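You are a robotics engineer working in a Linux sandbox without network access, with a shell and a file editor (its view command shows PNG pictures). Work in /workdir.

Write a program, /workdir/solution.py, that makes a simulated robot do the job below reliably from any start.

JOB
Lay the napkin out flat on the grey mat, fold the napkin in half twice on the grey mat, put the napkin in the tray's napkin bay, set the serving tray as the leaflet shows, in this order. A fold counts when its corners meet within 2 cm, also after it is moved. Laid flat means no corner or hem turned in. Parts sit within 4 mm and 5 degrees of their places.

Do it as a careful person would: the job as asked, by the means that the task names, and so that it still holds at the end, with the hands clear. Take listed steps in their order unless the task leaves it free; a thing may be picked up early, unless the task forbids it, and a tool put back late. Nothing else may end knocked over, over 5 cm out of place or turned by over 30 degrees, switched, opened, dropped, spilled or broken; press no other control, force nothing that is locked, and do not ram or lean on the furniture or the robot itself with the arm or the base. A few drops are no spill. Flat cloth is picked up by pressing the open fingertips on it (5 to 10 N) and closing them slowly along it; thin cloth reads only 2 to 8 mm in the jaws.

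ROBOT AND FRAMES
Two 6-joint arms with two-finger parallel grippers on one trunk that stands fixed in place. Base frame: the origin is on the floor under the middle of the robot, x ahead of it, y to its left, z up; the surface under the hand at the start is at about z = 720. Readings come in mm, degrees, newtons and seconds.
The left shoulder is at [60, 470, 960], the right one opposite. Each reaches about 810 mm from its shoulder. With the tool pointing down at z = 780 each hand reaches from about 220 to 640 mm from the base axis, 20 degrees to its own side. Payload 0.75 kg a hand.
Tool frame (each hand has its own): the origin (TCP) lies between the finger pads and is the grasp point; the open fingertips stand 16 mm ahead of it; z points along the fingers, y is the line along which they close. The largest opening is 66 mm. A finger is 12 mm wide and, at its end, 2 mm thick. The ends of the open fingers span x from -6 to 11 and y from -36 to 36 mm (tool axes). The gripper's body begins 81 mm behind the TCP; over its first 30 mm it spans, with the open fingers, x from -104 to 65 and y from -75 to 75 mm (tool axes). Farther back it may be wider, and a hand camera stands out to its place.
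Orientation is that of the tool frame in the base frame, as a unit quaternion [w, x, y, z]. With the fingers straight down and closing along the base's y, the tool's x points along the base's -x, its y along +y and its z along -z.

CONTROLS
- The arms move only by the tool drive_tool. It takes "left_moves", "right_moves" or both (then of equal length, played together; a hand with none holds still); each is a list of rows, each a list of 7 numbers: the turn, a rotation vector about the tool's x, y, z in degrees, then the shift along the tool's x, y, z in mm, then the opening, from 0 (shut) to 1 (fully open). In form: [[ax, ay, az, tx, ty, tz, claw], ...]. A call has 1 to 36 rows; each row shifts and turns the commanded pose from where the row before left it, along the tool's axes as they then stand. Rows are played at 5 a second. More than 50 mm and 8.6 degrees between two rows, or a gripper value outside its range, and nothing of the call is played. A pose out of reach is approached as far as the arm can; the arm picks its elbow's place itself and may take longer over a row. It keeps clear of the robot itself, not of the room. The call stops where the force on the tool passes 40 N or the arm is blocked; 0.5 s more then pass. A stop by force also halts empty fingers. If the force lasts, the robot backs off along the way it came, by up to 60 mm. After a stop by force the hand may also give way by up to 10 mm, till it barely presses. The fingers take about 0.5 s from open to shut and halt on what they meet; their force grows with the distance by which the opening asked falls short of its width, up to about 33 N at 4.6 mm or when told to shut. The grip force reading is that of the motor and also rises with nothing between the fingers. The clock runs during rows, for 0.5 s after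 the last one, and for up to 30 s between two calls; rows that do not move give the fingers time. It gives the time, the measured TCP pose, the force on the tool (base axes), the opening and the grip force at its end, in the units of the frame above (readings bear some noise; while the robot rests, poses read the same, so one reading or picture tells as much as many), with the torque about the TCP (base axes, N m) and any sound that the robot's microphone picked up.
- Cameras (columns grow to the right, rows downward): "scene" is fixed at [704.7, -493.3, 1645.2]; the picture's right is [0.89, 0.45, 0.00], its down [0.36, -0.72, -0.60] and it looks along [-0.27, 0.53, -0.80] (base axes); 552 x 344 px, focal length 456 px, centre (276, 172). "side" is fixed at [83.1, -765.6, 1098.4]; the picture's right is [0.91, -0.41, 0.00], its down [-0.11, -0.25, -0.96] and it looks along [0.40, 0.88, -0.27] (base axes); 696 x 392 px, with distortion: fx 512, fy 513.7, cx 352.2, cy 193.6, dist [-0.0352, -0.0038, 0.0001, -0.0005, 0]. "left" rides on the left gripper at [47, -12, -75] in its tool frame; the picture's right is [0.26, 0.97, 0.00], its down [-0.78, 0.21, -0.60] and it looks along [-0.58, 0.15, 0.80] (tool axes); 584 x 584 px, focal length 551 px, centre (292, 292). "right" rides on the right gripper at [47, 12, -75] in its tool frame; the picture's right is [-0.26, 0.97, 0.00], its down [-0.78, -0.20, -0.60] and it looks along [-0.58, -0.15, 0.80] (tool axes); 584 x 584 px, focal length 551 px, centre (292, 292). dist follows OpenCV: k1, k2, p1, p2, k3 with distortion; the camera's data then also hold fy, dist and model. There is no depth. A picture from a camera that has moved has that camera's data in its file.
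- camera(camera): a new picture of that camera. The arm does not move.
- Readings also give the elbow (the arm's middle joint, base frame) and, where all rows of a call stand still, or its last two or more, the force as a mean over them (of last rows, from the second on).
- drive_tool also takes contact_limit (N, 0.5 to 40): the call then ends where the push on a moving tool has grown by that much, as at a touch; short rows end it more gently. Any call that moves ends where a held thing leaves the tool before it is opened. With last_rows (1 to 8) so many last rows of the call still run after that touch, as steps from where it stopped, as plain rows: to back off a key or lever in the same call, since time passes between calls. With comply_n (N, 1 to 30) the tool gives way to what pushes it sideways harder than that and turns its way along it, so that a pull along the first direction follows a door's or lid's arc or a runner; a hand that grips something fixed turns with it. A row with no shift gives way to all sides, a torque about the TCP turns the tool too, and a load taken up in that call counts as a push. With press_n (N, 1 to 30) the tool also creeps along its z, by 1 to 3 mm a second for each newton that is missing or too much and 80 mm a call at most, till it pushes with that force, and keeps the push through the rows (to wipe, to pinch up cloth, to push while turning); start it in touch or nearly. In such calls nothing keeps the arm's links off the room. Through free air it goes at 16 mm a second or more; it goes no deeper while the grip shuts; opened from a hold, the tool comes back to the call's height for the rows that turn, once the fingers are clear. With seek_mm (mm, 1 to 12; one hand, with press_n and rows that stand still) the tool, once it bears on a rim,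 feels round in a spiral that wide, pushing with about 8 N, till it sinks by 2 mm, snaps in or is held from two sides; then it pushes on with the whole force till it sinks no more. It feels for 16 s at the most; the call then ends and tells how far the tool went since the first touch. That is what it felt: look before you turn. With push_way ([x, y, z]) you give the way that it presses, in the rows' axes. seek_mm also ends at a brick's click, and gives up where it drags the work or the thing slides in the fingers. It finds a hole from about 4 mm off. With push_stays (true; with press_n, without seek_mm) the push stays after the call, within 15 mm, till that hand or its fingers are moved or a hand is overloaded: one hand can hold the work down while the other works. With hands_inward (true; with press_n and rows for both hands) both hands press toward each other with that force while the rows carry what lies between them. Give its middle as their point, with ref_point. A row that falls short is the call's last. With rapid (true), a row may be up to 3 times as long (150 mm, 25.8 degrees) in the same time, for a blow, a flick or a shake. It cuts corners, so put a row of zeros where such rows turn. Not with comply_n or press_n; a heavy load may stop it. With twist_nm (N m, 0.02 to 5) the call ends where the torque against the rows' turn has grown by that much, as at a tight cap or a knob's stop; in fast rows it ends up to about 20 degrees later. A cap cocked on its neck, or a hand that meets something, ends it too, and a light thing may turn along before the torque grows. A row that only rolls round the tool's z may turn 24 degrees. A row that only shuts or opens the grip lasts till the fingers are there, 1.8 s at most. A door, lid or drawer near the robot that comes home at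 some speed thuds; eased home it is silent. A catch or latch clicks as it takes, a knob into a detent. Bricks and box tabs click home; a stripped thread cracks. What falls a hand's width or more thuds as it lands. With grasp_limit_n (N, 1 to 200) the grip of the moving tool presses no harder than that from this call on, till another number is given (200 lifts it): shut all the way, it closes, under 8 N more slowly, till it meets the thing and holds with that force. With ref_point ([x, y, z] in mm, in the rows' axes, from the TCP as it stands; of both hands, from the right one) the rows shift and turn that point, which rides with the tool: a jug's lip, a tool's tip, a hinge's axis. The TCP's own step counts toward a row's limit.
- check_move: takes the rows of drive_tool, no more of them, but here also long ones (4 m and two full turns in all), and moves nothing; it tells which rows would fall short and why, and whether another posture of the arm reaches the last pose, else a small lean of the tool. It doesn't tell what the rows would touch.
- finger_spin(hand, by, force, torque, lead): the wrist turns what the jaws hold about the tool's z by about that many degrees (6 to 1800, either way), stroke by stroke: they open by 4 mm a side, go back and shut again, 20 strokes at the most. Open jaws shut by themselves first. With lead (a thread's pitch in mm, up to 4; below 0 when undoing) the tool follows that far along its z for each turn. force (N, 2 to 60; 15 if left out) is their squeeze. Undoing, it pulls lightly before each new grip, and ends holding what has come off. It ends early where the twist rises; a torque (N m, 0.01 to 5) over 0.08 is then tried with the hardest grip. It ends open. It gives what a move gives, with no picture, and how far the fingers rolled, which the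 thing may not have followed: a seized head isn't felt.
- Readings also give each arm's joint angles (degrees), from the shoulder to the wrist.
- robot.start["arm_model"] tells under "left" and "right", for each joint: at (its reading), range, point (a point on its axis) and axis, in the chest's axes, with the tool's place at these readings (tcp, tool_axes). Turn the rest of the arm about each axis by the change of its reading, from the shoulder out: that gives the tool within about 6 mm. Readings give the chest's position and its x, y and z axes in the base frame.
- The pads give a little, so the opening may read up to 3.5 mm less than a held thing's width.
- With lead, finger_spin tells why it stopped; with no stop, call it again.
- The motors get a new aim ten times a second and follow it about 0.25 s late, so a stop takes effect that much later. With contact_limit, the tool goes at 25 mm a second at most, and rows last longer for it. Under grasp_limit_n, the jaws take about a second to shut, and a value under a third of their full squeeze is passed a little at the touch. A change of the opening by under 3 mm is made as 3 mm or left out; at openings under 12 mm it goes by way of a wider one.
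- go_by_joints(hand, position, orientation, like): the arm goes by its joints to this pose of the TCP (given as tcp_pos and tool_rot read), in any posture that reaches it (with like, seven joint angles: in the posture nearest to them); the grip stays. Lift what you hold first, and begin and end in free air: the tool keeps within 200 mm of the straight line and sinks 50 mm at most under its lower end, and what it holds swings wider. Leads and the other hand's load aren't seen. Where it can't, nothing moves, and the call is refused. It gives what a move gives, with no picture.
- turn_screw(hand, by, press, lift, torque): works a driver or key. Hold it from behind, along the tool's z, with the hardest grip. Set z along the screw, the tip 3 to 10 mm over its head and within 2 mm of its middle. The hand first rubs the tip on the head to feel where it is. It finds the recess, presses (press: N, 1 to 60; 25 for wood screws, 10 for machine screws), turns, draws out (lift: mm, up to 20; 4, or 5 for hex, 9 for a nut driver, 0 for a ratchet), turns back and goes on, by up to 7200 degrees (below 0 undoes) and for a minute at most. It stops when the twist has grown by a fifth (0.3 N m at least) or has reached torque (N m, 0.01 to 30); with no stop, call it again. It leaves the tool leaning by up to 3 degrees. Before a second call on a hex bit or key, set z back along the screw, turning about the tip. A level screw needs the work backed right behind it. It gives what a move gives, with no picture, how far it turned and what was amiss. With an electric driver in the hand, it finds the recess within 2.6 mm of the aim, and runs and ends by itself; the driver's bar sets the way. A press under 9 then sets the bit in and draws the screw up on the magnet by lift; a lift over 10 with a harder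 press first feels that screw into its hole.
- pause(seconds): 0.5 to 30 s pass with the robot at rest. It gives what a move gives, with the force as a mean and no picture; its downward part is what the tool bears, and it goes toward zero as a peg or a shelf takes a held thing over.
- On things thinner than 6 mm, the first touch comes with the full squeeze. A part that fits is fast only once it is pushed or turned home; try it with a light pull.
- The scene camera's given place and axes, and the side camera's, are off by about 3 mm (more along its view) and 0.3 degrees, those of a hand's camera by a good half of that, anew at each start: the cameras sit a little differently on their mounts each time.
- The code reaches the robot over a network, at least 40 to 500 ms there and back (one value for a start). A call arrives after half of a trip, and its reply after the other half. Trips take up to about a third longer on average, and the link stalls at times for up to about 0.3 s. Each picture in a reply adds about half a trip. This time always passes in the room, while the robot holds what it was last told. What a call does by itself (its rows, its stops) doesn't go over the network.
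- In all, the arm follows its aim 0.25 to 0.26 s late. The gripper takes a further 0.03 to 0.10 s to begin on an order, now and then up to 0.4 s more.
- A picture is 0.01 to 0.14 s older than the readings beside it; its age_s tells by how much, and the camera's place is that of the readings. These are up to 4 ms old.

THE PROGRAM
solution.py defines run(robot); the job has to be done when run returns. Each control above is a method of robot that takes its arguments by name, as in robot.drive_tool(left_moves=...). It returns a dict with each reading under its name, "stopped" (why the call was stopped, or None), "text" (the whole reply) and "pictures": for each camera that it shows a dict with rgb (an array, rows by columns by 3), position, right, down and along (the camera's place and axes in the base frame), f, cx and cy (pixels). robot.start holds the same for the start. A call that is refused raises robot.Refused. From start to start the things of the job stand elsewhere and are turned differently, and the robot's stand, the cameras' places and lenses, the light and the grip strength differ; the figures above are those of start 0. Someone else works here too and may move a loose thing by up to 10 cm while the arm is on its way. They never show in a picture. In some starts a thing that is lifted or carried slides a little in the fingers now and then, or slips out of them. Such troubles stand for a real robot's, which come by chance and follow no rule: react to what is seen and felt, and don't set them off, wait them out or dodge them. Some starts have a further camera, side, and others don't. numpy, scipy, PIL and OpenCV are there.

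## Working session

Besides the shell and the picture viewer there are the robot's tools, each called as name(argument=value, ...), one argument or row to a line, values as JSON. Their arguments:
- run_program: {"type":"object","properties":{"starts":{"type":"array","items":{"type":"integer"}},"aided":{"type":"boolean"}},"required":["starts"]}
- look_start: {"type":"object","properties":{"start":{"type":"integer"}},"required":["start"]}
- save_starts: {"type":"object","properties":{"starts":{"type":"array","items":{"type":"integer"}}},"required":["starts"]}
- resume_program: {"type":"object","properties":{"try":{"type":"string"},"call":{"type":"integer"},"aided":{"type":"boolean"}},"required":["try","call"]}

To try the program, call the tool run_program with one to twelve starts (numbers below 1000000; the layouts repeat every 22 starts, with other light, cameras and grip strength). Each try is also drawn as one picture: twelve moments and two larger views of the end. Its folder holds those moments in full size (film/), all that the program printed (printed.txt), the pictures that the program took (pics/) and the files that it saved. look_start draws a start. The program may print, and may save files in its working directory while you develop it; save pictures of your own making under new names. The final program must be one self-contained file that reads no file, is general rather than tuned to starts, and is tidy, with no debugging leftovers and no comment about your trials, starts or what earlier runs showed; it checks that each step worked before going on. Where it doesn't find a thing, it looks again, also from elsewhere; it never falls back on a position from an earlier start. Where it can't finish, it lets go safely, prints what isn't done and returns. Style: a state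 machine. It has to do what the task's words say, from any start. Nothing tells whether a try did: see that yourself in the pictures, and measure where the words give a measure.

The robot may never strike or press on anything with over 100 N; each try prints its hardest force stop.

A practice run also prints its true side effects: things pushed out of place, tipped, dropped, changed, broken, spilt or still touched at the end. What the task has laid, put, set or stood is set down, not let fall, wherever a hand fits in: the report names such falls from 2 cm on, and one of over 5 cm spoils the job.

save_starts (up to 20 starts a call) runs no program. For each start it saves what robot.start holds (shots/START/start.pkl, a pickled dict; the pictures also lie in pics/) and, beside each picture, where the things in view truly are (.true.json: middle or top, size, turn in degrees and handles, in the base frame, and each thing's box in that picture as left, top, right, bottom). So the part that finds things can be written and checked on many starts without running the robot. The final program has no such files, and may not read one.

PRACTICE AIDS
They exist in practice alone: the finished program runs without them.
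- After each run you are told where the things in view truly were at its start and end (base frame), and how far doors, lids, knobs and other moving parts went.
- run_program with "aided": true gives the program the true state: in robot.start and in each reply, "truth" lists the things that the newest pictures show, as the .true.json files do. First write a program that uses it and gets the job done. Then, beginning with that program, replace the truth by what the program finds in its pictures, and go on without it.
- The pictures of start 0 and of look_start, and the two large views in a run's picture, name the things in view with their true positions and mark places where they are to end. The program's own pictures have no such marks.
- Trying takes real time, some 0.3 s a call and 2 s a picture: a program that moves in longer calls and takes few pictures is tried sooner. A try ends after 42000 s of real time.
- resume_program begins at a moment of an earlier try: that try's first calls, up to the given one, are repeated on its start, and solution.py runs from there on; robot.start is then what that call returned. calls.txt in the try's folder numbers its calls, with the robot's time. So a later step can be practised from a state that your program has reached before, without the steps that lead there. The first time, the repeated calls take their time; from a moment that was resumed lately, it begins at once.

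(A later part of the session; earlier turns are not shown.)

```bash
cd /workdir && cat plan.json && ls && wc -l src/*.py && cat mk.sh
```

```text
{"all": {"troubles": 0, "side": 1}, "queue": [{"start": 6, "state": "/workdir/runs/110_start6/s0165_hand_over_hem.pkl"}, {"start": 14, "state": "/workdir/runs/110_start14/s0112_hand_over_hem.pkl"}, {"start": 19, "state": "/workdir/runs/110_start19/s0095_hand_over_hem.pkl"}]}__pycache__
cmd
dev
go.sh
mk.sh
old
pics
plan.json
runs
shots
solution.py
src
src_103
src_130
start0
tools
var
view
  576 src/a_core.py
   71 src/b_calib.py
   98 src/c_plan.py
  160 src/d_cloth_sight.py
  428 src/f_cloth.py
   84 src/h_job.py
   80 src/z_dev.py
 1497 total
cd /workdir; F=""; for n in "$@"; do F="$F dev/$n.py"; done; cat src/[a-y]_*.py src/z_dev.py $F > solution.py; python3 -m py_compile solution.py
```

```bash
cd /workdir && cat src/f_cloth.py
```

```text
# ------------------------------------------------------ handling the napkin

CLOTH = TABLE + 1       # where the fingertips meet flat cloth


class NapkinSteps:
    """The states that take the napkin from a heap to the tray's bay. Each returns the next one."""

    def look_down(self, spot, height=500.0, level=CLOTH, beyond=-np.inf, wide=False):
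        """See the lying napkin from above: all of it that lies to the left of beyond."""
        arm, spot, views = self.left, at(spot, TABLE), []
        spots = [spot + heading(arm.azimuth(spot) + side) * 100 for side in (-90, 90)] if wide else [spot]
        while len(views) < len(spots):
            self.body.go(arm, arm.overlooking(spots[len(views)], height), speed=230)
            _D.tag = 'down'  #D
            views.append(self.body.view(arm))
            if len(views) == len(spots):
                napkin = Lying(views, level)
                hidden = napkin.hidden[napkin.hidden[:, 1] > beyond]
                if len(hidden) > 4 and len(views) < 6:
                    spots.append(at(hidden[np.argmax(norm(hidden[:, None] - spots).min(1))], TABLE))
        self.napkin_place = napkin.frame.middle
        nap('   seen', False); log('   views', len(views), 'share', round(napkin.share, 2), 'size', napkin.frame.size, 'yaw', round(napkin.frame.yaw, 1), 'at', napkin.frame.middle[:2])  #D
        return napkin

    def look_round(self, arm, grip, level, distance):
        """See the lower end of the hanging napkin from three sides."""
        target = at(grip, level)
        stops = {angle: arm.sighting(target - heading(arm.azimuth(target) + angle) * distance, target)
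                 for angle in range(-80, 81, 5)}
        stops = {angle: stop for angle, stop in stops.items() if stop and (90 if level > 1000 else 240) < stop[0][0] < 560}
        if not stops:
            raise Trouble("the hanging napkin cannot be looked at")
        least, most = min(stops) + 40, max(stops) - 40
        middle = np.clip(0, least, most) if least < most else (least + most) / 2
        views = []
        for angle in (middle - 40, middle, middle + 40):
            self.body.go(arm, stops[min(stops, key=lambda other: abs(other - angle))], speed=240)
            _D.tag = 'round!'  #D
            views.append(self.body.view(arm))
        hanging = Hanging(views, grip)
        nap('   hang', False); log('   grip', grip, 'tip', hanging.tip, hanging.sure)  #D
        return hanging

    def rest(self, arm):
        return arm.aim((260, 300 * arm.side, 1050), 30, opening=JAW)

    def lift_napkin(self):
        """Pinch the napkin where it sticks out farthest, which is at a corner or near one."""
        body, left = self.body, self.left
        body.go(self.right, self.rest(self.right), speed=230)
        napkin = self.look_down(self.napkin_place, 420, BAY_FLOOR + 3)
        spots, middle = napkin.points[napkin.depth(napkin.points) > 16], napkin.points.mean(0)
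        awkward = ((self.bay.margin(spots) < 32) & (self.tray.margin(spots) > -40) | (spots[:, 0] < 250)
                   | (norm((spots - left.shoulder)[:, :2]) > 660) | (norm(spots - self.missed) < 40))
        scores = (norm(spots - middle) if self.wanted is None else -norm(spots - self.wanted)) - 1000 * awkward
        spot = spots[scores.argmax()]
        if napkin.share > 0.6:
            # Held a little beside a corner, the napkin hangs with its side corners apart.
            spot = spots[np.argmax(scores - 1000 * (norm(spots - spot) < O('beside', 25)))]
        floor = BAY_FLOOR if self.bay.margin(spot) > 0 else TRAY_TOP if self.tray.margin(spot) > 0 else TABLE
        spot = self.missed = at(spot, floor + 1)
        body.pinch(left, spot, left.standing(spot, left.handy(spot, bearing(spot - middle))), 40, within=5)
        self.missed, self.wanted = np.zeros(3), None
        body.go(left, left.aim(at(spot, TABLE + 120), 15), left.aim(at(middle, TABLE + 450), 60))
        self.napkin_place = np.array([360.0, 100.0, TABLE])
        return "take_hem"

    def hands(self):
        """The hand that holds the napkin, and the other one."""
        for arm in self.body.arms:
            if arm.holds:
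                return arm, self.body.other(arm)
        raise Trouble("the napkin slipped from the hand")

    def pass_tip(self):
        """Let the napkin hang from one hand, and take its lowest tip, a corner, with the other."""
        body = self.body
        holder, taker = self.hands()
        side = holder.side
        high = np.array([320.0, 130.0 * side, 1400.0 if holder is self.left else 1560.0])
        body.move({holder: [holder.aim(high, 80)], taker: [self.rest(taker)]})
        hanging = self.look_round(taker, holder.place, 1100, 340)
        if not (1050 < hanging.tip[2] < 1150 and hanging.sure):
            body.go(holder, holder.aim(at(high, min(1570, high[2] + 1100 - hanging.tip[2])), 80))
            hanging = self.look_round(taker, holder.place, 1110, 340)
        spot = hanging.tip + np.clip(hanging.section(15)[0] - hanging.tip, -8, 15) * [0.7, 0.7, 1]
        half = hanging.section(27)[1]
        R = min((taker.nearest_attitude(spot - 25 * UP, 155, roll) for roll in (0, -30, 30, -55, 55)),
                key=lambda axes: max(abs(axes[:, 1] @ half), 12))
        log('   half', half, 'across', round(abs(R[:, 1] @ half)))  #D
        self.close_on(taker, spot - R[:, 2] * 3, R, R[:, 2] * 60 + 10 * UP)
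        length, low, high = holder.place[2] - taker.place[2], taker.place, np.array([340.0, 40.0 * side, 1410.0])
        body.move({holder: [holder.aim(low + length * np.array([0, 0.65 * side, 0.4]), 60),
                            holder.aim(high + length * np.array([0, 0.6 * side, -0.55]), 50)],
                   taker: [taker.aim(low + [0, -20 * side, 40], 110), taker.aim(high, 90)]})
        body.grip(holder, JAW)
        body.go(holder, holder.aim(holder.place + [-30, 100 * side, -60], 50))
        return "take_hem"

    def close_on(self, arm, grip, R, way):
        """Come along a way to hanging cloth and close on it."""
        lean, roll, side = arm.stance(grip, R)
        before = (grip - way, R if arm.reaches(grip - way, R) else arm.nearest_attitude(grip - way, lean, roll, side), JAW)
        self.body.go(arm, before)
        _D.tag = 'near!'; self.body.view(arm)  #D
        self.body.go(arm, (grip - unit(way) * 6, R, JAW), speed=120)
        self.body.settle(arm, grip, within=3)
        _D.tag = 'at!'; self.body.view(arm)  #D
        self.body.grip(arm, 0, 2)
        show(arm, '   closed')  #D
        if not arm.holds:
            self.body.go(arm, before)
            raise Trouble("the fingers missed the hanging napkin")

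    def take_hem(self):
        """With one corner in the left hand, take a hem close to the opposite corner, where it hangs singly."""
        left, right = self.left, self.right
        if self.hands()[0] is right:
            return "pass_tip"
        self.body.go(left, left.aim((340, 40, 1460), 90))
        try:
            hanging = self.look_round(right, left.place, 980, 290)
        except Trouble:
            return "pass_tip"
        if left.place[2] - hanging.tip[2] < 1.17 * NAPKIN:
            return "pass_tip"
        middle, half = hanging.section(48)
        options = []
        for hem in (middle + half, middle - half):
            for off in range(-40, 41, 10):
                for lean in (115, 100, 85, 70):
                    yaw = bearing(middle - hem) + off
                    R = facing(yaw, lean)
                    grip = hanging.tip + (hem - hanging.tip) * O('hem_r', 0.5) + R[:, 2] * 4
                    if right.reaches(grip, R) and right.reaches(grip - R[:, 2] * 70, R):
                        awkward = max(0, abs(wrap(yaw - right.azimuth(grip) - 10)) - 30)
                        options.append((abs(off) + 0.5 * (115 - lean) + 0.6 * awkward, grip, R))
        if not options:
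            raise Trouble("no hem of the hanging napkin is within reach")
        _, grip, R = min(options, key=lambda option: option[0])
        log('   section', middle, half, 'grip', grip, 'yaw', round(bearing(R[:, 2])))  #D
        self.close_on(right, grip, R, R[:, 2] * 70)
        return "lay_double"

    def lay_double(self):
        """Lay the napkin down doubled on a slant, which leaves a neighbour of the right hand's corner bare."""
        body, left, right = self.body, self.left, self.right
        chord = min(norm(left.place - right.place), 456)
        radius = 765 + np.clip(0.75 * (self.mat.middle[1] - 520), -120, 0)
        low = np.array([330.0, 20.0, 1020.0])
        lefts = [left.aim(low + (chord - 15) * unit([0.1, 0.4, 0.9]), 80),
                 left.aim(low + [0, 40, 10] + (chord - 15) * unit([0.2, 0.9, 0.5]), 50, -50)]
        rights = [right.rolled(low, 130, -80), right.rolled(low + [0, 40, 10], 110, -90)]
        for azimuth, height, slack in ((72, 315, 0), (68.5, 265, 0), (61, 140, 0), (57, 45, 36)):
            way = heading(azimuth)
            lefts.append(left.aim(at(right.shoulder + way * (radius + chord - slack), TABLE + height), 0, azimuth - 180))
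            rights.append(right.rolled(at(right.shoulder + way * radius, TABLE + max(height, 180)), 70, -90))
        body.go_both(lefts[:3], rights[:3], speed=170)
        body.wait(0.5)
        nap('hung')  #D
        body.go_both(lefts[3:], rights[3:], speed=130)
        if not left.holds or not right.holds:
            raise Trouble("the napkin slipped from a hand")
        self.bare_side = bearing(left.tips - right.tips) + 118
        body.grip(left, JAW, 2)
        body.go(left, left.aim(left.place + [0, 30, 120]))
        return "take_neighbour"

    def take_neighbour(self):
        body, left, right = self.body, self.left, self.right
        napkin = self.look_down(right.tips + heading(self.bare_side - 63) * 240, 400, beyond=np.inf)
        corner, hems, cut = napkin.corner(self.bare_side)
        held, free = sorted(hems, key=lambda hem: -hem @ unit(right.tips - corner))
        log('   corner', corner, 'cut', round(cut), 'apart', round(norm(corner - right.tips)), 'held', round(bearing(held)), round(bearing(right.tips - corner)))  #D
        spot = corner + free * 33 + held * 14
        if (cut > 26.5 or not 0.55 < norm(corner - right.tips) / NAPKIN < 1.1 or self.tray.margin(spot) > -32
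                or held @ unit(at(right.tips - corner, 0)) < 0.9):
            self.wanted = corner + heading(self.bare_side - 30) * 150
            raise Trouble("no neighbouring corner lies bare")
        try:
            body.pinch(left, spot, left.standing(spot, bearing(held)), 40, within=4)
        except Trouble:
            spot = spot + free * 8 + held * 6
            body.pinch(left, spot, left.standing(spot, bearing(held)), 50, within=4)
        body.go(left, left.aim(left.place + 80 * UP + 20 * held, 0, bearing(held)), speed=120)
        return "lay_flat"

    def lay_flat(self):
        """Hold the napkin up by two neighbouring corners and draw it down toward the robot."""
        body, left, right = self.body, self.left, self.right
        far = right.within_reach(min(620, self.mat.middle[0] + 130), 768) + 390 * UP
        near = right.within_reach(300, 690) + 80 * UP
        back = unit(at(far - near, 0))
        across = np.cross(UP, back)

        def pair(p, lean, roll, drop=0.0):
            return left.aim(p + across * 342 - drop * UP, 0, bearing(-across)), right.rolled(p, lean, roll)

        high = pair(far + 10 * UP, 70, -165)
        body.go_both([left.aim((520, 450, 1080), 0, -100), high[0]], [right.rolled((500, 120, 1100), 70, -130), high[1]], speed=170)
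        body.wait(1.5)
        nap('curtain')  #D
        body.go_both(*zip(pair(far - back * 30 - 8 * UP, 70, -165), pair(far - back * 190 - 165 * UP, 60, -160),
                          pair(near, 45, O('roll_e', -150), 25)), speed=150)
        nap('laid')  #D
        if not left.holds or not right.holds:
            raise Trouble("the napkin slipped from a hand")
        body.grip(right, 30, 2)
        body.go(right, (right.place - right.pose[1][:, 2] * 90, right.pose[1], None))
        body.smooth_out(left, back * 14)
        body.go(right, self.rest(right), speed=230)
        self.napkin_place = near + (back + across) * NAPKIN / 2
        return "spread"

    def clear_edge(self):
        """From this y on, the mat is clear of the tray."""
        return max(self.mat.corners[:, 1].min(), self.tray.corners[:, 1].max() + 10)

    def clearance(self, outline):
        """How far an outline keeps inside the mat and off the tray."""
        return np.minimum(self.mat.margin(outline), -self.tray.margin(outline)).min(-1)

    def pull(self, napkin, way, turned=0.0):
        """Slide the lying napkin that way by its leading edge; taken off its middle line, it turns as it trails."""
        way, middle = at(way, 0), napkin.points.mean(0)
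        spots = napkin.points[napkin.depth(napkin.points) > 30]
        far = np.maximum(*[norm((spots + end - self.left.shoulder)[:, :2]) for end in (0, way)])
        spots = spots[(self.tray.margin(spots) < -45) & (far < 640)]
        if not len(spots):
            raise Trouble("the napkin cannot be slid from where it lies")
        lead = heading(bearing(way) - turned)
        spot = spots[np.argmax((spots - middle) @ lead - 2 * norm(np.cross(spots - middle, lead)))]
        swing = (1 - np.exp(-norm(way) / 300)) * wrap(bearing(way) - bearing(spot - middle))
        goal = middle + way + turn(0, 0, swing) @ (spot - middle)
        log('   pull', spot, goal - spot, 'swing', round(swing))  #D
        self.body.slide(self.left, spot, goal, self.left.azimuth((spot + goal) / 2))
        self.napkin_place = napkin.frame.middle + way

    def centre_on_mat(self, napkin, size):
        """Slide the napkin, which should have that size, clear onto the mat and about square to it."""
        frame = napkin.frame
        outline = Frame((0, 0), 0.6 * frame.yaw, size).outline * [1, 1, 0]
        middles = np.array([self.mat.place(x, y) for x in range(-140, 100, 6) for y in range(-140, 140, 6)])
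        middles = middles[middles[:, 0] + outline[:, 0].min() > 235]
        scores = np.minimum(self.clearance(middles[:, None] + outline), 28) - middles[:, :2] @ [0.06, 0.03]
        self.pull(napkin, middles[scores.argmax()] - frame.middle, np.clip(-1.3 * frame.yaw, -25, 25))

    def spread(self):
        """Slide the napkin onto the mat, and away from any corner that lies tucked under."""
        tugs = 0
        for _ in range(10):
            napkin = self.look_down(self.napkin_place, wide=True)
            if napkin.share < 0.7:
                raise Trouble("the napkin does not lie open")
            if self.clearance(napkin.outline) < 6:
                self.centre_on_mat(napkin, (NAPKIN, NAPKIN))
                continue
            corners = napkin.corners()
            lacks = NAPKIN - norm(corners - np.roll(corners, 1, 0))
            cuts = np.array([napkin.corner(napkin.frame.yaw + angle)[2] for angle in (-135, -45, 45, 135)])
            log('   sides', NAPKIN - lacks, 'cuts', np.round(cuts))  #D
            if napkin.share > 0.94 and cuts.max() < 14 and lacks.max() < 12:
                self.flat = napkin
                return "hand_over_hem"
            tugs += 1
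            if tugs > 3:
                break
            worst = corners[np.argmax(cuts + np.maximum(lacks, np.roll(lacks, -1)).clip(0))]
            self.pull(napkin, unit(napkin.frame.middle - worst) * 80)
        raise Trouble("the napkin does not lie flat")

    def pinch_middle(self, spot, yaw, lean, opening, **options):
        """Pinch the napkin on its middle line, which runs between two stripes, along yaw and close by the spot."""
        body, left = self.body, self.left
        R = left.standing(spot, yaw, lean)
        body.go(left, (spot - R[:, 2] * TIP + 50 * UP, R, JAW), speed=180)
        _D.tag = 'line!'  #D
        line = stripe_border(body.view(left), spot + UP, heading(yaw + 90)) - UP
        log('   line off', round((line - spot) @ heading(yaw + 90), 1))  #D
        body.pinch(left, line + heading(yaw + 90) * O('bias', 0), R, opening, within=O('within', 1.5), **options)
        nap('pinched')  #D
        return line

    def hand_over_hem(self):
        """Pinch the middle of the right hem and give it, doubled, to the right hand."""
        body, left, right, corners = self.body, self.left, self.right, self.flat.corners()
        hem = corners[:2].mean(0)
        crease = self.crease = unit(corners[2:].mean(0) - hem)
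        yaw = bearing(crease)
        spot = self.pinch_middle(hem + crease * 14, yaw - 180, 15, 40)
        meeting = next(p for p in spot - np.outer(range(4, 500, 2), crease) if norm((p - right.shoulder)[:2]) < 766)
        raised, R = at(meeting, TABLE + 215), left.pose[1]
        grip, level, _ = right.pointing(raised - 22 * UP, yaw, 76)
        body.go_both([left.poised(at(spot, TABLE + 108), R), left.poised(at(spot, TABLE + 215), R),
                      left.poised(raised, facing(yaw - 180, 35))],
                     [(grip - level[:, 2] * gap, level, JAW) for gap in (170, 140, 100)], speed=110)
        body.settle(left, raised - left.pose[1][:, 2] * TIP, tries=1)
        nap('offered')  #D
        self.close_on(right, left.tips - 20 * UP - level[:, 2] * 3, level, level[:, 2] * 85)
        body.grip(left, 40, 2)
        body.go(left, (left.place + crease * 40 + 60 * UP, None, JAW))
        return "pinch_hem"

    def pinch_hem(self):
        """Pinch the middle of the left hem too."""
        right = self.right
        napkin = self.look_down(right.tips + self.crease * 250, beyond=right.tips[1] + 220)
        far, near = (napkin.corner(bearing(self.crease) + angle)[0] for angle in (-40, 40))
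        along, spot = unit(far - near), (far + near) / 2
        crease = np.cross(UP, along)
        log('   corners', far, near, round(norm(far - near)))  #D
        if abs(norm(far - near) - NAPKIN) > 80:
            raise Trouble("the left hem does not lie open")
        hem = napkin.outline[np.abs((napkin.outline - spot) @ along) < 18]
        self.pinch_middle(spot + crease * (np.percentile((hem - spot) @ crease, 85) - 16), bearing(crease), 0, 40)
        return "fold_first"

    def fold_first(self):
        """Lift the napkin by the line between the hands and draw it down taut, so that the halves lie on each other."""
        body, left, right = self.body, self.left, self.right
        far, near = right.within_reach(575, 762), right.within_reach(338, 712)
        way, span, rise = unit(near - far), NAPKIN - 51, O('rise1', 10)
        crease = np.cross(way, UP)
        R = turn(0, 0, wrap(bearing(crease) - bearing(left.pose[1][:, 1]) + 90, 180)) @ left.pose[1]

        def pair(share, height):
            grip = at(far + (near - far) * share, TABLE + height)
            lean = np.interp(height, (34, 56, 80), (50, 60, 72))
            ahead = span + TIP * np.sin(np.radians(lean))
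            return left.poised(grip + crease * ahead + rise * UP, R), right.pointing(grip, bearing(crease), lean)

        level = right.tips + unit(at(left.tips - right.tips, 0)) * span + rise * UP
        body.go(left, left.poised(level, left.pose[1]), speed=130)
        body.go_both([left.poised(at(level, TABLE + 205 + rise), left.pose[1]), pair(0.0, 205)[0]],
                     [right.pointing(at(right.place, TABLE + 205), bearing(self.crease), 72), pair(0.0, 205)[1]], speed=130)
        body.wait(1.0)
        nap('hang'); log('   span', round(norm(left.tips - right.tips)), round(span), left.force, right.force, left.width, right.width)  #D
        body.go_both(*zip(*[pair(*key) for key in ((0.05, 165), (0.25, 140), (0.55, 110), (0.8, 70), (1.0, 36))]), speed=100)
        nap('laid')  #D
        if not left.holds or not right.holds:
            raise Trouble("the napkin slipped from a hand")
        body.grip(right, 30, 2)
        body.go(right, (right.place - right.pose[1][:, 2] * 70 + 30 * UP, right.pose[1], None), speed=150)
        body.go(right, self.rest(right), speed=230)
        nap('free')  #D
        body.go(left, left.poised(at(left.tips + way * 20, TABLE + 16), left.pose[1]), speed=80)
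        body.let_go(left, way * 15)
        self.napkin_place, self.napkin_yaw = near + crease * NAPKIN / 2 - way * NAPKIN / 4, bearing(-way)
        return "settle_strip"

    def look_at_folded(self, size):
        """See the folded napkin, whose frame has its x axis pointing away from the last fold, and check its size."""
        napkin = self.look_down(self.napkin_place, 480, wide=size[1] > 300)
        frame = napkin.align(self.napkin_yaw)
        self.napkin_yaw = frame.yaw
        if np.abs(frame.size - size).max() > 40:
            raise Trouble("the fold is not straight")
        return napkin

    def settle_strip(self):
        """Slide the folded strip wholly onto the mat."""
        for _ in range(3):
            napkin = self.look_at_folded((NAPKIN / 2, NAPKIN))
            if self.clearance(napkin.outline) > 6:
                nap('strip', False)  #D
                return "turn_strip"
            self.centre_on_mat(napkin, napkin.frame.size + [80, 0])
        raise Trouble("the folded strip does not lie on the mat")

    def swing(self, frame, angle, goal):
        """Turn the folded napkin by drawing one end round: that end which brings it nearest to the goal."""
        options = []
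        for side in range(4):
            out, reach = heading(frame.yaw + 90 * side), frame.size[side % 2] / 2 - 34
            spot, lever = frame.middle + out * reach, reach + frame.size @ frame.size / 12 / reach
            for ahead in (0.3, 0.6, 1.0) if frame.size[side % 2] > 0.8 * frame.size.max() else ():
                pivot = spot - lever * (out - np.sign(angle) * ahead * np.cross(UP, out))
                end, middle = (pivot + turn(0, 0, angle) @ (p - pivot) for p in (spot, frame.middle))
                outline = Frame(middle, frame.yaw + angle, frame.size).outline
                worst = min(self.clearance(outline), 10) + sum(min(p[0] - 270, 640 - norm((p - self.left.shoulder)[:2]), 0) for p in (spot, end))
                options.append((norm(middle - goal) - 6 * worst - 30 * ahead, spot, end, middle))
        _, spot, end, self.napkin_place = min(options, key=lambda option: option[0])
        log('   swing', round(angle), spot, end, 'to', self.napkin_place)  #D
        self.body.slide(self.left, spot, end, self.left.azimuth((spot + end) / 2), angle)
        self.napkin_yaw = frame.yaw + angle

    def turn_strip(self):
        """Turn and slide the strip until it points at the tray, with room to be folded toward it."""
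        goal = np.array([max(self.mat.corners[:, 0].min() + 150, 420), self.clear_edge() + O('room', 335), TABLE])
        for _ in range(6):
            napkin = self.look_at_folded((NAPKIN / 2, NAPKIN))
            frame = napkin.frame
            log('   yaw', round(frame.yaw), 'goal', goal)  #D
            if abs(frame.yaw) > 12:
                self.swing(frame, -frame.yaw, goal)
            elif np.any(np.abs(frame.own(goal)) > (45, 20)):
                self.pull(napkin, goal - frame.middle)
            else:
                self.strip = napkin
                return "fold_second"
        raise Trouble("the strip cannot be turned")

    def fold_second(self):
        """Pinch the strip's middle and carry it over the near half, which turns over under the far one."""
        body, left, corners = self.body, self.left, self.strip.corners()
        way = unit(corners[:2].sum(0) - corners[2:].sum(0))
        yaw = bearing(way) + 90
        rel('start', way)  #D
        spot = self.pinch_middle(corners.mean(0) + heading(yaw) * O('off', 0), yaw, 0, JAW, newtons=12, ridge=26)
        rel('pinched', way)  #D
        keys = O('keys', ((0, 80, 0), (70, 140, 8), (130, 150, 18), (190, 130, 28), (245, 90, 38), (280, 45, 40), (300, 14, 40)))
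        stops = [left.poised(at(spot + way * run, TABLE + height), facing(yaw, 0, pitch)) for run, height, pitch in keys]
        body.go(left, *stops[:3], speed=O('speed', 100)); nap('top'); stops = stops[3:]  #D
        body.go(left, *stops, speed=O('speed', 100))
        nap('laid2')  #D
        if not left.holds:
            raise Trouble("the napkin slipped from the hand")
        body.let_go(left, way * 15)
        self.napkin_place, self.napkin_yaw = spot + way * (keys[-1][0] - 60), bearing(-way)
        return "check_square"

    def check_square(self):
        napkin = self.square = self.look_at_folded((NAPKIN / 2, NAPKIN / 2))
        nap('square', False); rel('end', -heading(self.napkin_yaw))  #D
        return None
```

resume_program(
  try="110_start6",
  call=165,
  aided=true,
)

```text
start 6: the program ran to its end; ended at 500 s after 125 calls; force stops 0; side effects: table napkin is still touched; picture: runs/159_start6/film.png
truly, at the start (base frame, mm): napkin middle [356.0, -28.0, 747.0], its own corners [[263.0, 68.0, 727.0], [301.0, -100.0, 727.0], [350.0, -38.0, 797.0], [444.0, 70.0, 727.0]], 21% lying open; grey mat top [518.0, 370.0, 720.0], turned -90.0 degrees; tray's napkin bay top [345.0, -21.0, 726.0], turned -89.0 degrees; serving tray middle [385.0, -20.0, 730.0], turned -89.0 degrees; oil cruet middle [603.0, -199.0, 767.0], turned 83.0 degrees; yellow stopper middle [549.0, -279.0, 733.0], turned 86.0 degrees; salt pot middle [442.0, -247.0, 743.0], turned -38.0 degrees; blue lid middle [480.0, -364.0, 732.0], turned -91.0 degrees; oregano pot middle [357.0, -249.0, 743.0], turned -5.0 degrees; green lid middle [341.0, -349.0, 732.0], turned -11.0 degrees; pepper pot middle [275.0, -221.0, 743.0], turned 3.0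 degrees; black lid middle [250.0, -316.0, 732.0], turned 95.0 degrees; caper jar middle [443.0, -525.0, 753.0], turned -90.0 degrees; olive oil tin middle [312.0, -525.0, 740.0], turned 0.0 degrees; sea salt box middle [533.0, -520.0, 740.0], turned -86.0 degrees; shipping label middle [593.0, -645.0, 795.0], turned -90.0 degrees
truly, at the end (base frame, mm): napkin middle [423.0, 459.0, 726.0], its own corners [[513.0, 596.0, 721.0], [500.0, 315.0, 721.0], [493.0, 301.0, 721.0], [515.0, 594.0, 721.0]], 38% lying open; grey mat top [518.0, 370.0, 720.0], turned -90.0 degrees; tray's napkin bay top [345.0, -21.0, 726.0], turned -89.0 degrees; serving tray middle [385.0, -20.0, 730.0], turned -89.0 degrees; oil cruet middle [603.0, -199.0, 767.0], turned 83.0 degrees; yellow stopper middle [549.0, -279.0, 733.0], turned 86.0 degrees; salt pot middle [442.0, -247.0, 743.0], turned -38.0 degrees; blue lid middle [480.0, -364.0, 732.0], turned -91.0 degrees; oregano pot middle [357.0, -249.0, 743.0], turned -5.0 degrees; green lid middle [341.0, -349.0, 732.0], turned -11.0 degrees; pepper pot middle [275.0, -221.0, 743.0], turned 3.0 degrees; black lid middle [250.0, -316.0, 732.0], turned 95.0 degrees; folded t-shirt middle [421.0, 799.0, 751.0], turned -89.0 degrees; folded t-shirt middle [418.0, 803.0, 730.0], turned -91.0 degrees; olive oil tin middle [312.0, -525.0, 740.0], turned 0.0 degrees; caper jar middle [443.0, -525.0, 753.0], turned -90.0 degrees
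truly, parts that move: brown carton left wall turns from 90 (shut) to 0 (open) degrees: 2 at the start, 2 to 2 on the way, 2 at the end
ear
    return self.drive({arm: aims})
           ~~~~~~~~~~^^^^^^^^^^^^^
  File "solution.py", line 401, in drive
    reply = self.take(self.robot.drive_tool(**moves, **options))
                      ~~~~~~~~~~~~~~~~~~~~~^^^^^^^^^^^^^^^^^^^^
  File "solution.py", line 1432, in call
    _D.calls += 1; r = f(**kw)
                       ~^^^^^^
           ~~~~~~~~~~~~^^
Refused: row 10 steps farther than a row can; nothing moved
```

resume_program(
  try="110_start14",
  call=112,
  aided=true,
)

```text
start 14: the program ran to its end; ended at 309 s after 71 calls; force stops 0; side effects: none; picture: runs/160_start14/film.png
truly, at the start (base frame, mm): napkin middle [415.0, 73.0, 747.0], its own corners [[334.0, 179.0, 727.0], [352.0, 7.0, 727.0], [408.0, 63.0, 797.0], [513.0, 160.0, 727.0]], 21% lying open; grey mat top [568.0, 420.0, 720.0], turned -90.0 degrees; serving tray middle [444.0, 77.0, 730.0], turned -95.0 degrees; oil cruet middle [549.0, -239.0, 767.0], turned 122.0 degrees; yellow stopper middle [370.0, -237.0, 733.0], turned -101.0 degrees; salt pot middle [639.0, -277.0, 743.0], turned -172.0 degrees; blue lid middle [523.0, -317.0, 732.0], turned 49.0 degrees; oregano pot middle [388.0, -354.0, 743.0], turned 141.0 degrees; green lid middle [445.0, -208.0, 732.0], turned -121.0 degrees; pepper pot middle [307.0, -213.0, 743.0], turned -80.0 degrees; black lid middle [313.0, -289.0, 732.0], turned -73.0 degrees; olive oil tin middle [362.0, -475.0, 740.0], turned 0.0 degrees; caper jar middle [493.0, -475.0, 753.0], turned -90.0 degrees; sea salt box middle [583.0, -470.0, 740.0], turned -86.0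 degrees
truly, at the end (base frame, mm): napkin middle [575.0, 442.0, 723.0], its own corners [[712.0, 607.0, 721.0], [728.0, 556.0, 721.0], [562.0, 225.0, 721.0], [600.0, 254.0, 728.0]], 51% lying open; grey mat top [568.0, 420.0, 720.0], turned -90.0 degrees; tray's napkin bay top [405.0, 81.0, 726.0], turned -95.0 degrees; serving tray middle [444.0, 77.0, 730.0], turned -95.0 degrees; oil cruet middle [549.0, -239.0, 767.0], turned 122.0 degrees; yellow stopper middle [370.0, -237.0, 733.0], turned -101.0 degrees; salt pot middle [639.0, -277.0, 743.0], turned -172.0 degrees; blue lid middle [523.0, -317.0, 732.0], turned 49.0 degrees; oregano pot middle [388.0, -354.0, 743.0], turned 141.0 degrees; green lid middle [445.0, -208.0, 732.0], turned -121.0 degrees; pepper pot middle [307.0, -213.0, 743.0], turned -80.0 degrees; black lid middle [313.0, -289.0, 732.0], turned -73.0 degrees; olive oil tin middle [362.0, -475.0, 740.0], turned 0.0 degrees; caper jar middle [493.0, -475.0, 753.0], turned -90.0 degrees
truly, parts that move: brown carton left bottom flap turns from 90 (shut) to 0 (open) degrees: 0 at the start, 0 to 0 on the way, 0 at the end; brown carton left wall turns from 90 (shut) to 0 (open) degrees: 2 at the start, 2 to 2 on the way, 2 at the end; brown carton left top flap turns from 90 (shut) to 0 (open) degrees: 0 at the start, 0 to 0 on the way, 0 at the end
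settle_strip: the fold is not straight
```

resume_program(
  try="110_start19",
  call=95,
  aided=true,
)

```text
start 19: the program ran to its end; ended at 405 s after 124 calls; force stops 0; side effects: none; picture: runs/161_start19/film.png
truly, at the start (base frame, mm): napkin middle [420.0, 146.0, 747.0], its own corners [[342.0, 254.0, 727.0], [356.0, 82.0, 727.0], [413.0, 136.0, 797.0], [521.0, 231.0, 727.0]], 21% lying open; grey mat top [568.0, 520.0, 720.0], turned -90.0 degrees; tray's napkin bay top [410.0, 154.0, 726.0], turned -97.0 degrees; serving tray middle [450.0, 149.0, 730.0], turned -97.0 degrees; oil cruet middle [643.0, -55.0, 767.0], turned 118.0 degrees; yellow stopper middle [480.0, -200.0, 733.0], turned 96.0 degrees; salt pot middle [551.0, -117.0, 743.0], turned -176.0 degrees; blue lid middle [619.0, -153.0, 732.0], turned 159.0 degrees; oregano pot middle [432.0, -135.0, 743.0], turned -17.0 degrees; green lid middle [403.0, -212.0, 732.0], turned -81.0 degrees; pepper pot middle [362.0, -96.0, 743.0], turned -104.0 degrees; black lid middle [310.0, -164.0, 732.0], turned 85.0 degrees
truly, at the end (base frame, mm): napkin middle [452.0, 395.0, 724.0], its own corners [[536.0, 477.0, 730.0], [530.0, 479.0, 727.0], [535.0, 449.0, 721.0], [537.0, 458.0, 721.0]], 24% lying open; grey mat top [568.0, 520.0, 720.0], turned -90.0 degrees; tray's napkin bay top [411.0, 154.0, 726.0], turned -97.0 degrees; serving tray middle [450.0, 149.0, 730.0], turned -97.0 degrees; oil cruet middle [643.0, -55.0, 767.0], turned 118.0 degrees; yellow stopper middle [480.0, -200.0, 733.0], turned 96.0 degrees; salt pot middle [551.0, -117.0, 743.0], turned -176.0 degrees; blue lid middle [619.0, -153.0, 732.0], turned 159.0 degrees; oregano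 pot middle [432.0, -135.0, 743.0], turned -17.0 degrees; green lid middle [403.0, -212.0, 732.0], turned -81.0 degrees; pepper pot middle [362.0, -96.0, 743.0], turned -104.0 degrees; black lid middle [310.0, -164.0, 732.0], turned 85.0 degrees; olive oil tin middle [362.0, -375.0, 740.0], turned 0.0 degrees; caper jar middle [493.0, -375.0, 753.0], turned -90.0 degrees; brown carton left wall middle [418.0, -540.0, 728.0], turned to 2.0 degrees (shut 90.0, open 0.0)
truly, parts that move: brown carton left wall turns from 90 (shut) to 0 (open) degrees: 2 at the start, 2 to 2 on the way, 2 at the end; brown carton left top flap turns from 90 (shut) to 0 (open) degrees: 0 at the start, 0 to 0 on the way, 0 at the end
```

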